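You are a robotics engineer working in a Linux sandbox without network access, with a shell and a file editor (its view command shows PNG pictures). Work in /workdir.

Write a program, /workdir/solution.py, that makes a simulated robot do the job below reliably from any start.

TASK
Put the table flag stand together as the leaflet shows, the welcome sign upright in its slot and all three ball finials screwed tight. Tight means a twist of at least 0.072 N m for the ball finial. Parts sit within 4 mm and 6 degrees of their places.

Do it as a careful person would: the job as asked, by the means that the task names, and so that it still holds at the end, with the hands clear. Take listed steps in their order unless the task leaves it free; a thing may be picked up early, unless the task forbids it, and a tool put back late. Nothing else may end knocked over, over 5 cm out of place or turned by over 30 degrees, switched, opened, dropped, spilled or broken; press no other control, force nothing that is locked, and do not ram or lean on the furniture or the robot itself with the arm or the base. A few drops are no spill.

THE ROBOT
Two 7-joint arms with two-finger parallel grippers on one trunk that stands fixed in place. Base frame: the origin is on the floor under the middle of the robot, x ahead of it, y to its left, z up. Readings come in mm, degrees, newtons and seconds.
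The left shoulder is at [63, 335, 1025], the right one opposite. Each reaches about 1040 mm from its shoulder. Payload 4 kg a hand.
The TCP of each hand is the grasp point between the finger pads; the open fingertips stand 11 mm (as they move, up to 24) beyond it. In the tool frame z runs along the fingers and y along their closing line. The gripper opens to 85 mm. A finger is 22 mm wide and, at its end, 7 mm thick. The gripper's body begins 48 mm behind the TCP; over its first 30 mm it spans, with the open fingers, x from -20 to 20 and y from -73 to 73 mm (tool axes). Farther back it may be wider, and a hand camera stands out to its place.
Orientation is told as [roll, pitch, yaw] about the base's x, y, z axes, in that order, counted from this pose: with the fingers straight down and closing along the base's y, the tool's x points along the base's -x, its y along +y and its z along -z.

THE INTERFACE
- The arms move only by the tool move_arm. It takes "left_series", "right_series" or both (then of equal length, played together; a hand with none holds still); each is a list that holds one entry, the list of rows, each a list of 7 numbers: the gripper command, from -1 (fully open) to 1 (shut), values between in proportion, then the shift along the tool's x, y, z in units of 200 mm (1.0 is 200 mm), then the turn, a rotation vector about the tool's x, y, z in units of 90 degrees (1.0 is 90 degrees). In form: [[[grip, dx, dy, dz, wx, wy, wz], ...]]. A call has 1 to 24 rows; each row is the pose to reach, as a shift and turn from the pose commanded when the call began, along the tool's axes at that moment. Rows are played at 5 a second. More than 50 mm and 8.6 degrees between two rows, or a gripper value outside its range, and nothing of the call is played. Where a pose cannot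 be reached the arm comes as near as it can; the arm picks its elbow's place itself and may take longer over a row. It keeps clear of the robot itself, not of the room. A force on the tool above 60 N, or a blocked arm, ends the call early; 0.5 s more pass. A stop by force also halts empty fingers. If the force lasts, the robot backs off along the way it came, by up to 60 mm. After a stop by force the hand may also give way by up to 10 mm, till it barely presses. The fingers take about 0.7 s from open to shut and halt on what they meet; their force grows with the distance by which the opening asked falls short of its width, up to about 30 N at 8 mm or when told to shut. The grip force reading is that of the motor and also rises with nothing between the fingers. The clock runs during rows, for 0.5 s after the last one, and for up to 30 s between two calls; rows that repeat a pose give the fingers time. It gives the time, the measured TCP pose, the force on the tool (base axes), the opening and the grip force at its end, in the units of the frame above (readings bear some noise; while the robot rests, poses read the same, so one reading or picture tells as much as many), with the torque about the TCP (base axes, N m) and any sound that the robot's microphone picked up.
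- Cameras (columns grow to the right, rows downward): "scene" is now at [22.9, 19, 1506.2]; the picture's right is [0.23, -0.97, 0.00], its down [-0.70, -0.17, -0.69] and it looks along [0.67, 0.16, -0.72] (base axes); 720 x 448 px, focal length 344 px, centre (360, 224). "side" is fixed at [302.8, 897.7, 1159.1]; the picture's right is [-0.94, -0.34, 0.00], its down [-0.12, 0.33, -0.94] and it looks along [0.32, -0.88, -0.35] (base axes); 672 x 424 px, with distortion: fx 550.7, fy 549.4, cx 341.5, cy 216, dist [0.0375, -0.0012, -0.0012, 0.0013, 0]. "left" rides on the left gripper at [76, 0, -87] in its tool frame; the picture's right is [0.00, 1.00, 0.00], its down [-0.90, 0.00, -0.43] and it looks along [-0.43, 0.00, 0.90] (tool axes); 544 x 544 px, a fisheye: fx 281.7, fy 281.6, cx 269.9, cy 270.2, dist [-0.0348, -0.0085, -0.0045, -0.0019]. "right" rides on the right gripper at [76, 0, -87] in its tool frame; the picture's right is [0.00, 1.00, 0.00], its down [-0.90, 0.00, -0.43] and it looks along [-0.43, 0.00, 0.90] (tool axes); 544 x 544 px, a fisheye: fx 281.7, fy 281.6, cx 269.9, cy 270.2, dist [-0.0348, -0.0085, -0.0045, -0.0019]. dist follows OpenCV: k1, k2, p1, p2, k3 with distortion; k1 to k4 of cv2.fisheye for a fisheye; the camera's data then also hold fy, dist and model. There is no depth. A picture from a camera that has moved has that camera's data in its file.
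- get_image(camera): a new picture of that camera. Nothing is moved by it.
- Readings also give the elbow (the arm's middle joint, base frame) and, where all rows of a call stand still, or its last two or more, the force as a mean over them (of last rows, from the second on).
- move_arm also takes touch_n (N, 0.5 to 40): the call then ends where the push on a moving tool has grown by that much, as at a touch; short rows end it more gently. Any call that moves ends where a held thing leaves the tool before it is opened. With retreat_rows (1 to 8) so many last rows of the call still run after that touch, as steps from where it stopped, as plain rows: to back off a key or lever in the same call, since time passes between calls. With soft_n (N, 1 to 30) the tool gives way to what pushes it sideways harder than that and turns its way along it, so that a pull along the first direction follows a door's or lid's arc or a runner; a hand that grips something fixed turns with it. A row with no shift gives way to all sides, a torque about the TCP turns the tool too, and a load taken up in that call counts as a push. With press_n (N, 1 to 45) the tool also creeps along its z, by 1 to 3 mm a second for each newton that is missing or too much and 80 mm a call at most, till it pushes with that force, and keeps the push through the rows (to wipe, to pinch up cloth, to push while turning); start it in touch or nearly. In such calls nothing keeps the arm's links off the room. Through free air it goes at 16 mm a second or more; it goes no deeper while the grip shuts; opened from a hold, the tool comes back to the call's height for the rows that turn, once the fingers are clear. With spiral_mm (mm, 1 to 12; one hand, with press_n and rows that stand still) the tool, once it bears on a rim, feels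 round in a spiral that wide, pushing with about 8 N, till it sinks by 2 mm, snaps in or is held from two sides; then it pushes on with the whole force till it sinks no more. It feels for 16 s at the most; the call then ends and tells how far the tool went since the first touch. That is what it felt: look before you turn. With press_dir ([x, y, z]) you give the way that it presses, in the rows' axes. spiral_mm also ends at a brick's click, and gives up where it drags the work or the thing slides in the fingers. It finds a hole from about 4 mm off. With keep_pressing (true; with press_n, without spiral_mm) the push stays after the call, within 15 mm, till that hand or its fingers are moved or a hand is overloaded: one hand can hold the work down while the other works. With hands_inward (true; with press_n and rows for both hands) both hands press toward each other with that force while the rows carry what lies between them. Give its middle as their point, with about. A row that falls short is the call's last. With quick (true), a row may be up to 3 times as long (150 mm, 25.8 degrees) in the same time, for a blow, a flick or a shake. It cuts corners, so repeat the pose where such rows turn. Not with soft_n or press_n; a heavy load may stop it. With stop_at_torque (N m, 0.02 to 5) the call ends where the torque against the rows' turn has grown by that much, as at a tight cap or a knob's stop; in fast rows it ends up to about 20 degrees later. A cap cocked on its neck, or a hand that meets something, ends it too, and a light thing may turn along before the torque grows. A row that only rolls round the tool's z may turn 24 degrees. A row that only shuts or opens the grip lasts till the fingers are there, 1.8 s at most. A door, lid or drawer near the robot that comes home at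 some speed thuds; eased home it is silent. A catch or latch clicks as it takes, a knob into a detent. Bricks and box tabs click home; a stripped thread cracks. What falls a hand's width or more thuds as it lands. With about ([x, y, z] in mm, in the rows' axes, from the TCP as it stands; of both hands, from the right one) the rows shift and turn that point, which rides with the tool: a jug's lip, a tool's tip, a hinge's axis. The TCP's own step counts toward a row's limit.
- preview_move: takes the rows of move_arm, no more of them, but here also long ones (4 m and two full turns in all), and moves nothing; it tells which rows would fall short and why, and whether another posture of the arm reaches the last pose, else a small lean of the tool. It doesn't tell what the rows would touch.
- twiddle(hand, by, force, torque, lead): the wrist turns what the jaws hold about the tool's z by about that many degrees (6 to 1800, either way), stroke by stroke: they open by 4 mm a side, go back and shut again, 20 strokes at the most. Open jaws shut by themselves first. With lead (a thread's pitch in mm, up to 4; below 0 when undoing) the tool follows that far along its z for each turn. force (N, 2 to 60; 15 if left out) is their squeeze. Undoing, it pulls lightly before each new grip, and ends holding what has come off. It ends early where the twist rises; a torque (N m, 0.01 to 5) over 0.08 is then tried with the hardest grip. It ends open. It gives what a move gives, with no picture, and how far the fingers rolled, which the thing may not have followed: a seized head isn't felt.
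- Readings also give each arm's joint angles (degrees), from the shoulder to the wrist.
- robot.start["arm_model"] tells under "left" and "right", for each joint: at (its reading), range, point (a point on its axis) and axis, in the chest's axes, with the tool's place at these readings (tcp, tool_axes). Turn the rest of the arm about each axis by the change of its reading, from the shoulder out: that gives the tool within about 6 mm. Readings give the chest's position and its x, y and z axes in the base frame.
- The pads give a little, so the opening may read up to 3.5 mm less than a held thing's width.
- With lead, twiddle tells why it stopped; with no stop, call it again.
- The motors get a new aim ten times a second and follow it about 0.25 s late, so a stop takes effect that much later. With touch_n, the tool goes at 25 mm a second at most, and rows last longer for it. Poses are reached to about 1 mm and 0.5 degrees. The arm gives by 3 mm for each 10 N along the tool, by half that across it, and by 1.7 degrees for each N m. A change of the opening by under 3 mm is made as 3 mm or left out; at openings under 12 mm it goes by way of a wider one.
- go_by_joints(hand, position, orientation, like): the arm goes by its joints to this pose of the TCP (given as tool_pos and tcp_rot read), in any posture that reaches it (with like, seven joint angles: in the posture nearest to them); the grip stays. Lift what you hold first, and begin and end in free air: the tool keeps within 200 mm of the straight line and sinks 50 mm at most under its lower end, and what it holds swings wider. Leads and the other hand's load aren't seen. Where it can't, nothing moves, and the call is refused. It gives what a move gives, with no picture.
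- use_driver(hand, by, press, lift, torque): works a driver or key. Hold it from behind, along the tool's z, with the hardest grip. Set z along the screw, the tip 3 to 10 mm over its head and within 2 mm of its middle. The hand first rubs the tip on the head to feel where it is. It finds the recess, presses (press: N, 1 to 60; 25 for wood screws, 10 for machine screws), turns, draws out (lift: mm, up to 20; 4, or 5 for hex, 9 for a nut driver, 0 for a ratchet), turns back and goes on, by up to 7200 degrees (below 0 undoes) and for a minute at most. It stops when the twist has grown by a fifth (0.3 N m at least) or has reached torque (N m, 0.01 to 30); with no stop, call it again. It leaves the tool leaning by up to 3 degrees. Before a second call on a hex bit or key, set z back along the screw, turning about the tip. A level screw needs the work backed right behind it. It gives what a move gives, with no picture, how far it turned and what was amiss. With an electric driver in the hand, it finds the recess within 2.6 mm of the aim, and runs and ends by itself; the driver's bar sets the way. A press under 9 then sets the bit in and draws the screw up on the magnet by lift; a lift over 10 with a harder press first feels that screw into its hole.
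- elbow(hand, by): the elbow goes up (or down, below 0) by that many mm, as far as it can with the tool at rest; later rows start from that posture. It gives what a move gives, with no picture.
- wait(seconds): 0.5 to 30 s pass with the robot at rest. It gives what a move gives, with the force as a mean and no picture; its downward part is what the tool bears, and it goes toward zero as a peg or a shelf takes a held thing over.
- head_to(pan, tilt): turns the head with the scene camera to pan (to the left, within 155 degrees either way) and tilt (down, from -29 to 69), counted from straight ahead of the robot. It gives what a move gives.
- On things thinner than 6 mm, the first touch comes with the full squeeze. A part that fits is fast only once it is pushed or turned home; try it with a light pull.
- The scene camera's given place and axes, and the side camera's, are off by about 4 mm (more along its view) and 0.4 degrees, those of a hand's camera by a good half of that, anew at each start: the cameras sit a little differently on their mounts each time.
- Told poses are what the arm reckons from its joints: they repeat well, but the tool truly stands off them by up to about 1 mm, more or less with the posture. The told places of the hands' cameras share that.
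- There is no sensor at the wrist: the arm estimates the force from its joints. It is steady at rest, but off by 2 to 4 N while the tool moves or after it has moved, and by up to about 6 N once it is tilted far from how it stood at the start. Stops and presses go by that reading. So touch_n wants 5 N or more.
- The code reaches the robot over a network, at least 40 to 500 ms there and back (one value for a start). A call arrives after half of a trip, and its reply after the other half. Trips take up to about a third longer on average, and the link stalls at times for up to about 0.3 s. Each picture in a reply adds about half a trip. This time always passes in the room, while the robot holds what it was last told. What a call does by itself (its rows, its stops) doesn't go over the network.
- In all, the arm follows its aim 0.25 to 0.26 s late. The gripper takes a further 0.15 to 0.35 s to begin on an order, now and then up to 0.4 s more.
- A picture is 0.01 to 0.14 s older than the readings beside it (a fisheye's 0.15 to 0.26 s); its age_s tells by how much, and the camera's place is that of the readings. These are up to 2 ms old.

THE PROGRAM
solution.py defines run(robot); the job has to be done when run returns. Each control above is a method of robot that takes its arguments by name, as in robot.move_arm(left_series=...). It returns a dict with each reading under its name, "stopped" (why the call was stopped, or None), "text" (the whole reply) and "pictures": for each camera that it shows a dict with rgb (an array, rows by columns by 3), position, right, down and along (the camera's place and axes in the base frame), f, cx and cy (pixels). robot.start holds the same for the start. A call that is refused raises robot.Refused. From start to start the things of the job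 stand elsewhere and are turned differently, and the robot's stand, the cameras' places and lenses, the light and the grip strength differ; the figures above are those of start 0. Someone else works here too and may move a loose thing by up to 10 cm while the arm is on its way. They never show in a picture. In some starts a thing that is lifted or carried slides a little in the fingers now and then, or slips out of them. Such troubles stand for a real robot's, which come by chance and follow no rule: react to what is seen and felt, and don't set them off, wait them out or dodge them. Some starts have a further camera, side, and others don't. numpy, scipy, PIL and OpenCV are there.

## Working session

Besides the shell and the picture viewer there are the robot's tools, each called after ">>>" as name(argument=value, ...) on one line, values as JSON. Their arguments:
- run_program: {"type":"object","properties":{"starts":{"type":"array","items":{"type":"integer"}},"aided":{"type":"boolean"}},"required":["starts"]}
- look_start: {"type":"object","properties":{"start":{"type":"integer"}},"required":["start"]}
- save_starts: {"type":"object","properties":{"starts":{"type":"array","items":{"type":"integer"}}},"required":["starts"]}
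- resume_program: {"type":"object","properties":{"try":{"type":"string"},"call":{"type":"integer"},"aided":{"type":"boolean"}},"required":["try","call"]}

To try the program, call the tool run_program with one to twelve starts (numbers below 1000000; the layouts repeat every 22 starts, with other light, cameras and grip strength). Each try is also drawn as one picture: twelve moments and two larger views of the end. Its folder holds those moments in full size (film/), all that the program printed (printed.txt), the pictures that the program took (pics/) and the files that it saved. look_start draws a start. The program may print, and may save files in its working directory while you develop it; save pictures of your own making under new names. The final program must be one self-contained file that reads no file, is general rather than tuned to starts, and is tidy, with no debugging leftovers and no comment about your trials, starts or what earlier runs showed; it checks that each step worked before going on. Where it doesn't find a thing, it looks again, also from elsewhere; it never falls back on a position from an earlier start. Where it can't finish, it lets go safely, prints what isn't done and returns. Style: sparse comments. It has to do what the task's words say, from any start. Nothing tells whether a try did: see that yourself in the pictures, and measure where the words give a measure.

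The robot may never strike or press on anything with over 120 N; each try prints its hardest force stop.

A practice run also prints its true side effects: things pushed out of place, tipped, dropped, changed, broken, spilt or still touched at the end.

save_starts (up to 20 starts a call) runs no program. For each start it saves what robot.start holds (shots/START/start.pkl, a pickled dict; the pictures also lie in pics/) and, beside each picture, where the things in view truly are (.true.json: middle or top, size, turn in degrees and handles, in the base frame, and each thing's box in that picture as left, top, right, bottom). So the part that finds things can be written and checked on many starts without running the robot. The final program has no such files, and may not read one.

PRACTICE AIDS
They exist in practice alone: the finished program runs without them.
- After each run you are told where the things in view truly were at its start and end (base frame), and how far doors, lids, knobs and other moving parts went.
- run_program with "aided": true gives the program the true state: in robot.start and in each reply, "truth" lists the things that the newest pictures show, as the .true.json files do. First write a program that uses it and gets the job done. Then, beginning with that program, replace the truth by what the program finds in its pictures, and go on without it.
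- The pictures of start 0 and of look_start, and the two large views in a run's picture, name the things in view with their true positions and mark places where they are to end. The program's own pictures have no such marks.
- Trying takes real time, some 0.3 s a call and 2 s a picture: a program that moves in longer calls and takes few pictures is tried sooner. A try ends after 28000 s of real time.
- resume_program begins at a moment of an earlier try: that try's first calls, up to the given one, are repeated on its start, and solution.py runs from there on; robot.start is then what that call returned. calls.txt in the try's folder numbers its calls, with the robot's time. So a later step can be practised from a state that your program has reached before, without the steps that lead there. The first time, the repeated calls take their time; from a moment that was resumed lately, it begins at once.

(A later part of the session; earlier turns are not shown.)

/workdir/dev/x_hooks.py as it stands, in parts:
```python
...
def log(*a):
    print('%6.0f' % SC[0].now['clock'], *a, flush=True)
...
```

>>> run_program(starts=[74,75,76,77,78,79,80,81,82,83,84,85], aided=true)

```text
start 74: the program ran to its end; ended at 2366 s after 1083 calls; force stops 0; side effects: none; picture: runs/035_start74/film.png
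truly, at the start (base frame, mm): flag stand base middle [753.0, 43.0, 755.0], turned -101.0 degrees; short mast middle [552.0, 230.0, 816.0], turned 2.0 degrees; pink flag middle [562.0, -248.0, 767.0], turned -120.0 degrees; tall mast middle [692.0, 236.0, 833.0], turned 2.0 degrees; red flag middle [592.0, -119.0, 775.0], turned -68.0 degrees; short mast middle [622.0, 233.0, 816.0], turned 2.0 degrees; white flag middle [548.0, 44.0, 767.0], turned -136.0 degrees; welcome sign middle [645.0, 15.0, 766.0], turned -96.0 degrees; ball finial middle [728.0, 331.0, 749.0], turned 72.0 degrees; ball finial middle [547.0, 135.0, 749.0], turned -27.0 degrees; ball finial middle [634.0, 122.0, 749.0], turned 13.0 degrees; mast holder middle [622.0, 233.0, 754.0], turned -88.0 degrees; flag holder middle [690.0, -212.0, 761.0], turned -95.0 degrees; sign holder middle [645.0, 15.0, 748.0], turned -96.0 degrees
truly, at the end (base frame, mm): flag stand base middle [753.0, 43.0, 755.0], turned -101.0 degrees; short mast middle [784.0, 128.0, 818.0], turned 3.0 degrees; pink flag middle [777.0, 94.0, 851.0], turned -102.0 degrees; tall mast middle [767.0, 40.0, 835.0], turned -142.0 degrees; red flag middle [760.0, 5.0, 886.0], turned -101.0 degrees; short mast middle [751.0, -48.0, 818.0], turned -158.0 degrees; white flag middle [744.0, -82.0, 851.0], turned -101.0 degrees; welcome sign middle [729.0, 47.0, 766.0], turned -100.0 degrees; ball finial middle [751.0, -48.0, 894.0], turned 68.0 degrees; ball finial middle [767.0, 40.0, 929.0], turned 140.0 degrees; ball finial middle [784.0, 128.0, 894.0], turned 83.0 degrees; mast holder middle [622.0, 233.0, 754.0], turned -88.0 degrees
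1013 Could not put a finial on: the ball finial isn't where it was
2366 The flag stand is together.
2366 cpu 163 pictures 233

start 75: the program ran to its end; ended at 2479 s after 1114 calls; force stops 0; side effects: none; picture: runs/035_start75/film.png
truly, at the start (base frame, mm): flag stand base middle [726.0, 119.0, 755.0], turned -90.0 degrees; short mast middle [546.0, 301.0, 816.0], turned -2.0 degrees; pink flag middle [669.0, 102.0, 755.0], turned 104.0 degrees; tall mast middle [686.0, 297.0, 833.0], turned -2.0 degrees; red flag middle [642.0, -165.0, 781.0], turned -90.0 degrees; short mast middle [616.0, 299.0, 816.0], turned -2.0 degrees; white flag middle [593.0, -15.0, 767.0], turned -173.0 degrees; welcome sign middle [615.0, 107.0, 766.0], turned -78.0 degrees; ball finial middle [569.0, 220.0, 749.0], turned -126.0 degrees; ball finial middle [544.0, 374.0, 749.0], turned 14.0 degrees; ball finial middle [520.0, 187.0, 749.0], turned -72.0 degrees; mast holder middle [616.0, 299.0, 754.0], turned -92.0 degrees; sign holder middle [615.0, 107.0, 748.0], turned -78.0 degrees; flag holder middle [698.0, -136.0, 761.0], turned -102.0 degrees
truly, at the end (base frame, mm): flag stand base middle [726.0, 119.0, 755.0], turned -90.0 degrees; short mast middle [741.0, 29.0, 818.0], turned -27.0 degrees; pink flag middle [740.0, 174.0, 851.0], turned -90.0 degrees; tall mast middle [740.0, 119.0, 835.0], turned -23.0 degrees; red flag middle [740.0, 84.0, 886.0], turned -91.0 degrees; short mast middle [740.0, 209.0, 818.0], turned -22.0 degrees; white flag middle [740.0, -6.0, 851.0], turned -90.0 degrees; welcome sign middle [701.0, 119.0, 766.0], turned 90.0 degrees; ball finial middle [740.0, 209.0, 894.0], turned 39.0 degrees; ball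 finial middle [740.0, 119.0, 929.0], turned 108.0 degrees; ball finial middle [741.0, 29.0, 894.0], turned 139.0 degrees; mast holder middle [616.0, 299.0, 754.0], turned -92.0 degrees
1908 Could not put a finial on: stopped in row 6 (left hand): the held thing left the tool; the commanded pose is now the measured one
2479 The flag stand is together.
2479 cpu 181 pictures 243

start 76: the program ran to its end; ended at 2330 s after 1178 calls; force stops 0; side effects: none; picture: runs/035_start76/film.png
truly, at the start (base frame, mm): flag stand base middle [737.0, 129.0, 755.0], turned 90.0 degrees; short mast middle [596.0, 306.0, 816.0], turned 13.0 degrees; pink flag middle [783.0, -214.0, 767.0], turned 42.0 degrees; tall mast middle [732.0, 338.0, 833.0], turned 13.0 degrees; red flag middle [644.0, -167.0, 781.0], turned 34.0 degrees; short mast middle [664.0, 322.0, 816.0], turned 13.0 degrees; white flag middle [639.0, 194.0, 767.0], turned 8.0 degrees; welcome sign middle [637.0, 5.0, 766.0], turned -92.0 degrees; ball finial middle [593.0, 111.0, 749.0], turned 166.0 degrees; ball finial middle [816.0, 184.0, 749.0], turned -20.0 degrees; ball finial middle [779.0, -31.0, 749.0], turned 178.0 degrees; mast holder middle [664.0, 322.0, 754.0], turned -77.0 degrees; flag holder middle [662.0, -152.0, 761.0], turned -95.0 degrees; sign holder middle [637.0, 5.0, 748.0], turned -92.0 degrees
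truly, at the end (base frame, mm): flag stand base middle [719.0, 108.0, 755.0], turned 101.0 degrees; short mast middle [686.0, 193.0, 818.0], turned 69.0 degrees; pink flag middle [715.0, 50.0, 851.0], turned 101.0 degrees; tall mast middle [704.0, 105.0, 835.0], turned 167.0 degrees; red flag middle [698.0, 139.0, 886.0], turned 101.0 degrees; short mast middle [722.0, 16.0, 818.0], turned 161.0 degrees; white flag middle [680.0, 227.0, 851.0], turned 101.0 degrees; welcome sign middle [743.0, 112.0, 766.0], turned -79.0 degrees; ball finial middle [722.0, 16.0, 894.0], turned -118.0 degrees; ball finial middle [686.0, 193.0, 894.0], turned -158.0 degrees; ball finial middle [704.0, 105.0, 929.0], turned -114.0 degrees; mast holder middle [664.0, 322.0, 754.0], turned -77.0 degrees
384 Could not set a mast: the short mast has moved
635 Could not set a mast: the base isn't where it was
2330 The flag stand is together.
2330 cpu 174 pictures 250

start 77: the program ran to its end; ended at 2147 s after 1032 calls; force stops 0; side effects: none; picture: runs/035_start77/film.png
truly, at the start (base frame, mm): flag stand base middle [749.0, 96.0, 755.0], turned -85.0 degrees; short mast middle [620.0, 369.0, 816.0], turned -11.0 degrees; pink flag middle [693.0, -205.0, 767.0], turned -36.0 degrees; tall mast middle [757.0, 343.0, 833.0], turned -11.0 degrees; red flag middle [528.0, -35.0, 767.0], turned -178.0 degrees; short mast middle [688.0, 356.0, 816.0], turned -11.0 degrees; white flag middle [777.0, -139.0, 744.0], turned 15.0 degrees; welcome sign middle [614.0, 57.0, 766.0], turned -106.0 degrees; ball finial middle [575.0, 166.0, 749.0], turned -9.0 degrees; ball finial middle [773.0, 256.0, 749.0], turned -7.0 degrees; ball finial middle [631.0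, 164.0, 749.0], turned 167.0 degrees; flag holder middle [627.0, -98.0, 761.0], turned -92.0 degrees; sign holder middle [614.0, 57.0, 748.0], turned -106.0 degrees
truly, at the end (base frame, mm): flag stand base middle [699.0, 148.0, 755.0], turned -84.0 degrees; short mast middle [723.0, 60.0, 818.0], turned -121.0 degrees; pink flag middle [707.0, 205.0, 851.0], turned -84.0 degrees; tall mast middle [714.0, 150.0, 835.0], turned -78.0 degrees; red flag middle [717.0, 115.0, 886.0], turned -84.0 degrees; short mast middle [704.0, 240.0, 818.0], turned -147.0 degrees; white flag middle [727.0, 25.0, 851.0], turned -84.0 degrees; welcome sign middle [674.0, 146.0, 766.0], turned 96.0 degrees; ball finial middle [714.0, 150.0, 929.0], turned 138.0 degrees; ball finial middle [723.0, 60.0, 894.0], turned 59.0 degrees; ball finial middle [704.0, 240.0, 894.0], turned 99.0 degrees; mast holder middle [688.0, 356.0, 754.0], turned -101.0 degrees
150 Could not bring the ball finial forward: the ball finial can't be placed as it is held
2147 The flag stand is together.
2147 cpu 143 pictures 227

start 78: the program ran to its end; ended at 2311 s after 1093 calls; force stops 0; side effects: none; picture: runs/035_start78/film.png
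truly, at the start (base frame, mm): flag stand base middle [706.0, -6.0, 755.0], turned 89.0 degrees; short mast middle [634.0, 201.0, 816.0], turned 29.0 degrees; pink flag middle [716.0, -293.0, 767.0], turned 3.0 degrees; tall mast middle [756.0, 269.0, 833.0], turned 29.0 degrees; red flag middle [591.0, -127.0, 744.0], turned 9.0 degrees; short mast middle [695.0, 235.0, 816.0], turned 29.0 degrees; white flag middle [756.0, -215.0, 781.0], turned 0.0 degrees; welcome sign middle [590.0, -32.0, 766.0], turned -102.0 degrees; ball finial middle [817.0, 109.0, 749.0], turned -84.0 degrees; ball finial middle [594.0, 116.0, 749.0], turned 62.0 degrees; ball finial middle [550.0, 240.0, 749.0], turned 43.0 degrees; mast holder middle [695.0, 235.0, 754.0], turned -61.0 degrees; sign holder middle [590.0, -32.0, 748.0], turned -102.0 degrees; flag holder middle [669.0, -206.0, 761.0], turned -87.0 degrees
truly, at the end (base frame, mm): flag stand base middle [706.0, -5.0, 755.0], turned 88.0 degrees; short mast middle [694.0, 85.0, 818.0], turned 61.0 degrees; pink flag middle [715.0, -71.0, 851.0], turned 44.0 degrees; tall mast middle [692.0, -5.0, 835.0], turned 37.0 degrees; red flag middle [692.0, 30.0, 886.0], turned 89.0 degrees; short mast middle [689.0, -95.0, 818.0], turned 51.0 degrees; white flag middle [695.0, 120.0, 851.0], turned 88.0 degrees; welcome sign middle [731.0, -6.0, 766.0], turned -91.0 degrees; ball finial middle [756.0, -78.0, 749.0], turned -121.0 degrees; ball finial middle [692.0, -5.0, 929.0], turned -135.0 degrees; ball finial middle [694.0, 85.0, 894.0], turned -160.0 degrees; sign holder middle [590.0, -32.0, 748.0], turned -102.0 degrees; mast holder middle [695.0, 235.0, 754.0], turned -61.0 degrees; flag holder middle [669.0,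 -206.0, 761.0], turned -86.0 degrees
989 Could not put a finial on: the ball finial isn't seen in its place
1953 Could not put a finial on: there is no grasp for the ball finial
2010 Could not put a finial on: there is no grasp for the ball finial
2054 Could not put a finial on: there is no grasp for the ball finial
2196 Could not put a finial on: there is no grasp for the ball finial
2249 Could not put a finial on: there is no grasp for the ball finial
2292 Could not put a finial on: there is no grasp for the ball finial
2310 stopped early
2310 cpu 170 pictures 238

start 79: the program ran to its end; ended at 2169 s after 1078 calls; force stops 0; side effects: none; picture: runs/035_start79/film.png
truly, at the start (base frame, mm): flag stand base middle [738.0, 30.0, 755.0], turned 107.0 degrees; short mast middle [607.0, 224.0, 816.0], turned 1.0 degrees; pink flag middle [775.0, -249.0, 767.0], turned -93.0 degrees; tall mast middle [747.0, 226.0, 833.0], turned 1.0 degrees; red flag middle [540.0, -258.0, 767.0], turned -84.0 degrees; short mast middle [677.0, 225.0, 816.0], turned 1.0 degrees; white flag middle [529.0, -100.0, 767.0], turned -39.0 degrees; welcome sign middle [591.0, 33.0, 766.0], turned -77.0 degrees; ball finial middle [525.0, 171.0, 749.0], turned 35.0 degrees; ball finial middle [670.0, -132.0, 749.0], turned 15.0 degrees; ball finial middle [528.0, -25.0, 749.0], turned 48.0 degrees; sign holder middle [591.0, 33.0, 748.0], turned -77.0 degrees; mast holder middle [677.0, 225.0, 754.0], turned -89.0 degrees; flag holder middle [649.0, -242.0, 761.0], turned -87.0 degrees
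truly, at the end (base frame, mm): flag stand base middle [737.0, 31.0, 755.0], turned 107.0 degrees; short mast middle [697.0, 112.0, 818.0], turned 66.0 degrees; pink flag middle [740.0, -26.0, 851.0], turned 107.0 degrees; tall mast middle [724.0, 27.0, 835.0], turned 55.0 degrees; red flag middle [713.0, 60.0, 886.0], turned 107.0 degrees; short mast middle [750.0, -60.0, 818.0], turned -26.0 degrees; white flag middle [687.0, 146.0, 851.0], turned 107.0 degrees; welcome sign middle [761.0, 38.0, 766.0], turned -73.0 degrees; ball finial middle [724.0, 27.0, 929.0], turned 161.0 degrees; ball finial middle [750.0, -60.0, 894.0], turned -175.0 degrees; ball finial middle [697.0, 112.0, 894.0], turned -102.0 degrees; flag holder middle [649.0, -242.0, 761.0], turned -87.0 degrees; mast holder middle [677.0, 225.0, 754.0], turned -89.0 degrees
217 Could not bring the ball finial forward: the ball finial can't be placed as it is held
2168 The flag stand is together.
2168 cpu 159 pictures 229

start 80: the program ran to its end; ended at 2298 s after 1057 calls; force stops 0; side effects: none; picture: runs/035_start80/film.png
truly, at the start (base frame, mm): flag stand base middle [708.0, 44.0, 755.0], turned -91.0 degrees; short mast middle [594.0, 278.0, 816.0], turned -6.0 degrees; pink flag middle [570.0, -130.0, 767.0], turned -58.0 degrees; tall mast middle [733.0, 263.0, 833.0], turned -6.0 degrees; red flag middle [604.0, -211.0, 781.0], turned 168.0 degrees; short mast middle [664.0, 270.0, 816.0], turned -6.0 degrees; white flag middle [788.0, -187.0, 781.0], turned -29.0 degrees; welcome sign middle [593.0, 60.0, 766.0], turned -92.0 degrees; ball finial middle [619.0, 158.0, 749.0], turned 127.0 degrees; ball finial middle [782.0, 29.0, 749.0], turned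 -67.0 degrees; ball finial middle [573.0, 166.0, 749.0], turned 106.0 degrees; mast holder middle [664.0, 270.0, 754.0], turned -96.0 degrees; flag holder middle [701.0, -176.0, 761.0], turned -89.0 degrees; sign holder middle [593.0, 60.0, 748.0], turned -92.0 degrees
truly, at the end (base frame, mm): flag stand base middle [708.0, 45.0, 755.0], turned -91.0 degrees; short mast middle [722.0, -45.0, 818.0], turned -43.0 degrees; pink flag middle [724.0, 99.0, 851.0], turned -90.0 degrees; tall mast middle [723.0, 44.0, 835.0], turned -53.0 degrees; red flag middle [723.0, 9.0, 886.0], turned -90.0 degrees; short mast middle [724.0, 134.0, 818.0], turned -109.0 degrees; white flag middle [722.0, -80.0, 851.0], turned -90.0 degrees; welcome sign middle [684.0, 44.0, 766.0], turned -90.0 degrees; ball finial middle [724.0, 134.0, 894.0], turned 93.0 degrees; ball finial middle [722.0, -45.0, 894.0], turned 37.0 degrees; ball finial middle [723.0, 44.0, 929.0], turned 127.0 degrees; mast holder middle [664.0, 270.0, 754.0], turned -96.0 degrees
2298 The flag stand is together.
2298 cpu 159 pictures 232

start 81: the program ran to its end; ended at 2043 s after 1027 calls; force stops 0; side effects: none; picture: runs/035_start81/film.png
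truly, at the start (base frame, mm): flag stand base middle [745.0, 138.0, 755.0], turned -84.0 degrees; short mast middle [670.0, 412.0, 816.0], turned 1.0 degrees; pink flag middle [776.0, -30.0, 753.0], turned 140.0 degrees; tall mast middle [810.0, 414.0, 833.0], turned 1.0 degrees; red flag middle [570.0, -20.0, 744.0], turned -148.0 degrees; short mast middle [740.0, 413.0, 816.0], turned 1.0 degrees; white flag middle [748.0, -177.0, 744.0], turned -22.0 degrees; welcome sign middle [605.0, 111.0, 766.0], turned -58.0 degrees; ball finial middle [589.0, 354.0, 749.0], turned 16.0 degrees; ball finial middle [539.0, 291.0, 749.0], turned -123.0 degrees; ball finial middle [508.0, 17.0, 749.0], turned 74.0 degrees; sign holder middle [605.0, 111.0, 748.0], turned -58.0 degrees; flag holder middle [659.0, -93.0, 761.0], turned -76.0 degrees; mast holder middle [740.0, 413.0, 754.0], turned -89.0 degrees
truly, at the end (base frame, mm): flag stand base middle [745.0, 138.0, 755.0], turned -84.0 degrees; short mast middle [751.0, 229.0, 818.0], turned -62.0 degrees; pink flag middle [754.0, 194.0, 851.0], turned -85.0 degrees; tall mast middle [760.0, 140.0, 835.0], turned -98.0 degrees; red flag middle [763.0, 105.0, 886.0], turned -85.0 degrees; short mast middle [768.0, 50.0, 818.0], turned -77.0 degrees; white flag middle [772.0, 15.0, 851.0], turned -84.0 degrees; welcome sign middle [720.0, 136.0, 766.0], turned -85.0 degrees; ball finial middle [751.0, 229.0, 894.0], turned 86.0 degrees; ball finial middle [760.0, 140.0, 929.0], turned 101.0 degrees; ball finial middle [768.0, 50.0, 894.0], turned 107.0 degrees; mast holder middle [740.0, 413.0, 754.0], turned -89.0 degrees
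2043 The flag stand is together.
2043 cpu 135 pictures 226

start 82: the program ran to its end; ended at 2653 s after 1341 calls; force stops 0; side effects: none; picture: runs/035_start82/film.png
truly, at the start (base frame, mm): flag stand base middle [707.0, 31.0, 755.0], turned -89.0 degrees; short mast middle [564.0, 261.0, 816.0], turned -14.0 degrees; pink flag middle [799.0, -126.0, 767.0], turned 98.0 degrees; tall mast middle [700.0, 227.0, 833.0], turned -14.0 degrees; red flag middle [513.0, 64.0, 767.0], turned 100.0 degrees; short mast middle [632.0, 244.0, 816.0], turned -14.0 degrees; white flag middle [578.0, -119.0, 751.0], turned -134.0 degrees; welcome sign middle [615.0, 4.0, 766.0], turned -91.0 degrees; ball finial middle [620.0, 137.0, 749.0], turned -68.0 degrees; ball finial middle [786.0, -11.0, 749.0], turned 165.0 degrees; ball finial middle [539.0, -48.0, 749.0], turned -161.0 degrees; mast holder middle [632.0, 244.0, 754.0], turned -104.0 degrees; sign holder middle [615.0, 4.0, 748.0], turned -91.0 degrees; flag holder middle [630.0, -235.0, 761.0], turned -112.0 degrees
truly, at the end (base frame, mm): flag stand base middle [708.0, 31.0, 755.0], turned -89.0 degrees; short mast middle [721.0, 121.0, 818.0], turned 7.0 degrees; pink flag middle [747.0, 96.0, 851.0], turned -45.0 degrees; tall mast middle [722.0, 31.0, 835.0], turned -85.0 degrees; red flag middle [722.0, -4.0, 886.0], turned -89.0 degrees; short mast middle [723.0, -59.0, 818.0], turned -49.0 degrees; white flag middle [723.0, -94.0, 851.0], turned -90.0 degrees; welcome sign middle [683.0, 31.0, 766.0], turned -90.0 degrees; ball finial middle [594.0, 208.0, 749.0], turned 98.0 degrees; ball finial middle [722.0, 31.0, 929.0], turned 84.0 degrees; ball finial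 middle [723.0, -59.0, 894.0], turned 108.0 degrees; sign holder middle [616.0, 4.0, 748.0], turned -92.0 degrees; mast holder middle [656.0, 240.0, 754.0], turned -104.0 degrees; flag holder middle [630.0, -235.0, 761.0], turned -112.0 degrees; leaflet middle [958.0, -79.0, 873.0], turned -83.0 degrees
246 Could not put the sign in its slot: stopped in row 6 (right hand): the held thing left the tool; the commanded pose is now the measured one
1542 Could not put a finial on: stopped in row 6 (left hand): the held thing left the tool; the commanded pose is now the measured one
2159 Could not put a finial on: the ball finial can't be placed as it is held
2243 Could not put a finial on: the ball finial has moved
2344 Could not put a finial on: the ball finial isn't seen in its place
2486 Could not screw a finial tight: the ball finial isn't where it was
2636 Could not put a finial on: there is no grasp for the ball finial
2653 stopped early
2653 cpu 211 pictures 296

start 83: the program ran to its end; ended at 2539 s after 1240 calls; force stops 0; side effects: none; picture: runs/035_start83/film.png
truly, at the start (base frame, mm): flag stand base middle [720.0, 113.0, 755.0], turned -85.0 degrees; short mast middle [605.0, 308.0, 816.0], turned 32.0 degrees; pink flag middle [559.0, 111.0, 767.0], turned 34.0 degrees; tall mast middle [724.0, 383.0, 833.0], turned 32.0 degrees; red flag middle [695.0, -224.0, 744.0], turned -118.0 degrees; short mast middle [665.0, 345.0, 816.0], turned 32.0 degrees; white flag middle [754.0, -145.0, 781.0], turned 31.0 degrees; welcome sign middle [635.0, 92.0, 766.0], turned -92.0 degrees; ball finial middle [523.0, 221.0, 749.0], turned 88.0 degrees; ball finial middle [804.0, 136.0, 749.0], turned 15.0 degrees; ball finial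 middle [810.0, 30.0, 749.0], turned -153.0 degrees; flag holder middle [675.0, -119.0, 761.0], turned -96.0 degrees; mast holder middle [665.0, 345.0, 754.0], turned -58.0 degrees; sign holder middle [635.0, 92.0, 748.0], turned -92.0 degrees
truly, at the end (base frame, mm): flag stand base middle [720.0, 113.0, 755.0], turned -85.0 degrees; short mast middle [743.0, 25.0, 818.0], turned -22.0 degrees; pink flag middle [729.0, 169.0, 851.0], turned -85.0 degrees; tall mast middle [735.0, 115.0, 835.0], turned -74.0 degrees; red flag middle [738.0, 80.0, 886.0], turned -85.0 degrees; short mast middle [726.0, 204.0, 818.0], turned 29.0 degrees; white flag middle [747.0, -10.0, 851.0], turned -84.0 degrees; welcome sign middle [696.0, 111.0, 766.0], turned -85.0 degrees; ball finial middle [735.0, 115.0, 929.0], turned 146.0 degrees; ball finial middle [726.0, 204.0, 894.0], turned 97.0 degrees; ball finial middle [743.0, 25.0, 894.0], turned -70.0 degrees; mast holder middle [665.0, 345.0, 754.0], turned -58.0 degrees
197 Could not bring the ball finial forward: the ball finial isn't where it was
1048 Could not put the red flag on: stopped (right hand): the held thing left the tool; the commanded pose is now the measured one
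2539 The flag stand is together.
2539 cpu 171 pictures 267

start 84: the program ran to its end; ended at 2064 s after 1011 calls; force stops 0; side effects: none; picture: runs/035_start84/film.png
truly, at the start (base frame, mm): flag stand base middle [747.0, 163.0, 755.0], turned -91.0 degrees; short mast middle [563.0, 365.0, 816.0], turned 1.0 degrees; pink flag middle [660.0, -94.0, 781.0], turned 54.0 degrees; tall mast middle [703.0, 367.0, 833.0], turned 1.0 degrees; red flag middle [526.0, -1.0, 767.0], turned 66.0 degrees; short mast middle [633.0, 366.0, 816.0], turned 1.0 degrees; white flag middle [815.0, -56.0, 744.0], turned -80.0 degrees; welcome sign middle [649.0, 242.0, 766.0], turned -70.0 degrees; ball finial middle [651.0, 103.0, 749.0], turned -156.0 degrees; ball finial middle [635.0, 454.0, 749.0], turned -124.0 degrees; ball finial middle [578.0, 131.0, 749.0], turned 86.0 degrees; mast holder middle [633.0, 366.0, 754.0], turned -89.0 degrees; sign holder middle [649.0, 242.0, 748.0], turned -70.0 degrees; flag holder middle [684.0, -94.0, 761.0], turned -72.0 degrees; leaflet middle [950.0, 171.0, 873.0], turned -93.0 degrees
truly, at the end (base frame, mm): flag stand base middle [747.0, 164.0, 755.0], turned -91.0 degrees; short mast middle [763.0, 253.0, 818.0], turned -143.0 degrees; pink flag middle [762.0, 219.0, 851.0], turned -91.0 degrees; tall mast middle [761.0, 164.0, 835.0], turned -39.0 degrees; red flag middle [760.0, 129.0, 886.0], turned -91.0 degrees; short mast middle [759.0, 73.0, 818.0], turned -46.0 degrees; white flag middle [758.0, 38.0, 851.0], turned -92.0 degrees; welcome sign middle [722.0, 164.0, 766.0], turned -91.0 degrees; ball finial middle [763.0, 253.0, 894.0], turned -17.0 degrees; ball finial middle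 [759.0, 73.0, 894.0], turned 102.0 degrees; ball finial middle [761.0, 164.0, 929.0], turned 91.0 degrees; mast holder middle [633.0, 365.0, 754.0], turned -89.0 degrees; sign holder middle [649.0, 242.0, 748.0], turned -70.0 degrees
2064 The flag stand is together.
2064 cpu 137 pictures 220

start 85: the program ran to its end; ended at 2265 s after 1112 calls; force stops 0; side effects: none; picture: runs/035_start85/film.png
truly, at the start (base frame, mm): flag stand base middle [728.0, 206.0, 755.0], turned 99.0 degrees; short mast middle [649.0, 484.0, 816.0], turned -14.0 degrees; pink flag middle [524.0, 86.0, 767.0], turned -81.0 degrees; tall mast middle [785.0, 451.0, 833.0], turned -14.0 degrees; red flag middle [789.0, -4.0, 751.0], turned -168.0 degrees; short mast middle [717.0, 468.0, 816.0], turned -14.0 degrees; white flag middle [692.0, -94.0, 767.0], turned 12.0 degrees; welcome sign middle [604.0, 218.0, 766.0], turned -64.0 degrees; ball finial middle [623.0, 378.0, 749.0], turned 146.0 degrees; ball finial middle [677.0, 375.0, 749.0], turned -152.0 degrees; ball finial middle [553.0, 327.0, 749.0], turned -130.0 degrees; sign holder middle [604.0, 218.0, 748.0], turned -64.0 degrees; flag holder middle [656.0, -8.0, 761.0], turned -90.0 degrees; mast holder middle [717.0, 468.0, 754.0], turned -104.0 degrees
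truly, at the end (base frame, mm): flag stand base middle [728.0, 207.0, 755.0], turned 99.0 degrees; short mast middle [700.0, 294.0, 818.0], turned 74.0 degrees; pink flag middle [722.0, 150.0, 851.0], turned 98.0 degrees; tall mast middle [714.0, 204.0, 835.0], turned 18.0 degrees; red flag middle [709.0, 239.0, 886.0], turned 99.0 degrees; short mast middle [727.0, 115.0, 818.0], turned -59.0 degrees; white flag middle [695.0, 328.0, 851.0], turned 99.0 degrees; welcome sign middle [752.0, 211.0, 766.0], turned 98.0 degrees; ball finial middle [714.0, 204.0, 929.0], turned -128.0 degrees; ball finial middle [727.0, 115.0, 894.0], turned -3.0 degrees; ball finial middle [700.0, 294.0, 894.0], turned -152.0 degrees; mast holder middle [716.0, 467.0, 754.0], turned -104.0 degrees; sign holder middle [604.0, 218.0, 748.0], turned -64.0 degrees
232 Could not bring the ball finial forward: stopped in row 6 (left hand): the held thing left the tool; the commanded pose is now the measured one
2265 The flag stand is together.
2265 cpu 177 pictures 241
```

```bash
cd /workdir; cat > dev/lg.sh <<'E'
# lg.sh run from to : log lines by clock, the last fitted part only
awk -v a=$2 -v b=$3 '{ if ($1+0>0) t=$1; if (t>=a && t<=b) print }' /workdir/runs/$1/log.txt | sed -E 's/(f[0-9]+ p[0-9,]+) .*; ([^;]*)$/\1 .. \2/' | grep -v -E "review|REFUSED" | cut -c1-${W:-170}
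E
sh dev/lg.sh 035_start78 100 200; echo; sh dev/lg.sh 035_start78 880 1060; echo; sh dev/lg.sh 035_start78 1880 2010
```

```text
   111 examine base True p14 [705.6  -5.6 754.9] err [-0.4  0.4 -0.1] yaw 88/89 tilt 0/0
   111 STEP ['bring the pink flag forward'] cpu 12
   111 STEP ['bring the red flag forward'] cpu 13
   111 STEP ['bring the white flag forward'] cpu 14
   111 STEP ['bring the ball finial forward'] cpu 14
   140 examine ball finial True p16 [817.4 109.  748.6] err [ 0.4 -0.  -0.4] yaw -84/-84 tilt 87/88
   140 set_aside ball finial
   140 pick ball finial left w18 slew 15 lean 27 [813.4 120.5 768.3]
   158  close_in left open 17.6 off [-0.6  0.8  0.1] F [0.5, 0.2, 2.1] | f1 p17 ball f 30/43 d[ 0.4 -0.1 -0. ] err [ 0.8 -0.1 -0.4] yaw -84/-84 tilt 87/88
   161  fit_load f2 p18 ball f 32/46 d[-0.7  0.2 -0.7] err [ 0.1  0.7 -0.5] tilt 86/88
   170  carry True lean 28
   177  set_aside True
   177 STEP ['bring the ball finial forward'] cpu 17
   177 STEP ['bring the ball finial forward'] cpu 17
   177 STEP ['put the sign in its slot'] cpu 18

   886  offset [0.6 0.3 1.6]
   886  confirm f39 p96,97 .. red fl 105/150 98/136 d[ 0.   0.4 -0.4] err [1.4 0.7 0.1] yaw 44/44 tilt 1/179
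   886 STEP ['put a finial on'] cpu 57
   922 examine ball finial True p99 [552.4 167.6 749.6] err [-0.6  0.6  0.6] yaw -53/32 tilt 94/88
   922 pick ball finial left w18 slew 0 lean 34 [544.9 179.4 767.7]
   942  close_in left open 17.6 off [-0.  -0.1 -0.1] F [-1.3, 0.2, 1.1] | f40 p100 ball f 24/43 d[ 0.9 -0.1 -0. ] err [0.3 0.5 0.6] yaw -53/32 tilt 94/88
   945  fit_load f41 p101 ball f 28/48 d[ 0.1 -0.1 -0.6] err [ 0.3  0.4 -0. ] tilt 91/88
   958  carry True lean 57
   966  fit_load f42 p102,103 .. ball f 28/48 9/16 d[ 1.8 -0.1  1.1] err [ 1.2 -0.2  1. ] tilt 4/3
   967  carry False lean 53
   970  fit_load f43 p104,105 .. ball f 29/50 10/19 d[-0.2 -0.2 -0.4] err [ 0.8 -0.1  0.2] tilt 0/1
   976  fit_load f44 p106,107 .. ball f 27/50 9/14 d[-0.   0.1  0.2] err [0.9 0.1 0.7] tilt 0/1
   976  offset [1.8 2.7 1. ]
   980  fit_load f45 p108,109 .. ball f 30/49 8/14 d[ 0.1 -0.  -0.1] err [1.  0.3 0.6] tilt 1/1
   980  offset [1.9 2.6 0.4]
   983   ! move_arm {'heard': 'thud'} 
   989  offset [ 0.1 -0.2  0.1]
   989 presence ball finial 0.14 [110, 111]
Could not put a finial on: the ball finial isn't seen in its place
  1015 examine base True p113 [706.6  -4.9 755.5] err [0.6 1.1 0.5] yaw 89/89 tilt 0/0
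  1015  inspect f47 p112,113 .. welcom 23/29 20/32 d[-0.  -0.1  0.1] err [0.3 0.4 0.1] yaw -91/-91 tilt 1/0
  1015  inspect f48 p112,113 .. red fl 89/142 104/136 d[ 0.3 -0.8 -0.9] err [ 0.4  0.3 -0.4] yaw 44/44 tilt 1/179
  1015  inspect f49 p112,113 .. pink f 75/119 67/92 d[-0.2  0.  -0.1] err [0.  1.1 0.3] yaw 44/44 tilt 0/1
  1015  inspect f50 p112,113 .. ball f 3/31 4/37 d[-0.3  0.5 -0. ] err [100.7 -30.4 149.7] tilt 0/88
  1015 presence ball finial 0.12 [112, 113]
  1043  inspect f51 p114,115 .. ball f 6/43 5/46 d[-0.5 -0.  -0.6] err [100.2 -30.6 149.1] tilt 0/88
  1043 presence ball finial 0.17 [114, 115]
  1043 lose ball finial
  1043 STEP ['put a finial on'] cpu 68
  1054 examine ball finial True p117 [549.8 240.5 748.3] err [-0.2  0.5 -0.7] yaw 44/43 tilt 88/88
  1054 pick ball finial right w18 slew 0 lean 28 [539.7 233.  768.3]

  1922  survey []
  1953 examine ball finial True p204 [755.2 -77.8 748.8] err [-0.8  0.2 -0.2] yaw -32/-121 tilt 91/88
  1953 set_aside ball finial
  1953  set_aside False
  1953 shove ball finial 0 options
  1953  shove (False, array([755.2, -77.8, 748.8]))
Could not put a finial on: there is no grasp for the ball finial
  1982 examine base True p206 [704.5  -3.5 756. ] err [-1.5  1.5  1. ] yaw 89/88 tilt 0/0
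  1982  inspect f114 p205,206 .. welcom 21/25 15/23 d[ 0.3 -0.9 -0. ] err [-1.4  1.  -0. ] yaw -91/-91 tilt 0/0
  1982  inspect f115 p205,206 .. ball f 32/43 19/35 d[-0.  -0.3 -0.2] err [-1.1  0.4 -0.2] tilt 0/0
  1982  inspect f116 p205,206 .. pink f 81/114 49/75 d[ 0.2 -0.8 -0.5] err [-0.9  1.2 -0. ] yaw 44/44 tilt 0/2
  1982  inspect f117 p205,206 .. ball f 5/9 27/39 d[ 1.5 -0.9 -0.2] err [ 0.  -0.3 -0.2] tilt 1/0
  1982 STEP ['put a finial on'] cpu 133
  2010 examine ball finial True p208 [755.5 -77.6 748.4] err [-0.5  0.4 -0.6] yaw -30/-121 tilt 89/88
  2010 set_aside ball finial
  2010  set_aside False
  2010 shove ball finial 0 options
  2010  shove (False, array([755.5, -77.6, 748.4]))
Could not put a finial on: there is no grasp for the ball finial
```

```bash
cd /workdir; ls; ls dev; wc -l dev/[a-g]_*.py; ls runs | tail -20
```

```text
dev
pics
runs
shots
solution.py
start0
summ.py
a_core.py
b_boxes.py
b_shapes.py
base0.py
build.sh
c_vision.py
collect.py
core.py
d_motion.py
e1.py
e_scene.py
exp.py
f_handling.py
g_job.py
lay.py
lg.sh
lib.py
mkexp.py
mkres.py
mont.py
old27
old28
old31
restore.py
show.py
sim.py
stats.py
sub.py
t1.py
t_tmp.py
t_tmp2.py
tcal.py
tchk.py
tdims.py
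tdraw.py
tex.py
tplan.py
trect.py
tsearch.py
tsurvey.py
tsw.py
tsw2.py
ttw.py
ttw2.py
ttw3.py
ttw4.py
util.py
x_drop.py
x_hooks.py
x_job.py
x_survey.py
z.py
zf.py
   183 dev/a_core.py
   105 dev/b_boxes.py
   216 dev/b_shapes.py
   367 dev/c_vision.py
   199 dev/d_motion.py
   269 dev/e_scene.py
   388 dev/f_handling.py
   337 dev/g_job.py
  2064 total
033_start0
033_start2
033_start4
033_start9
034_start0
034_start2
034_start4
034_start9
035_start74
035_start75
035_start76
035_start77
035_start78
035_start79
035_start80
035_start81
035_start82
035_start83
035_start84
035_start85
```

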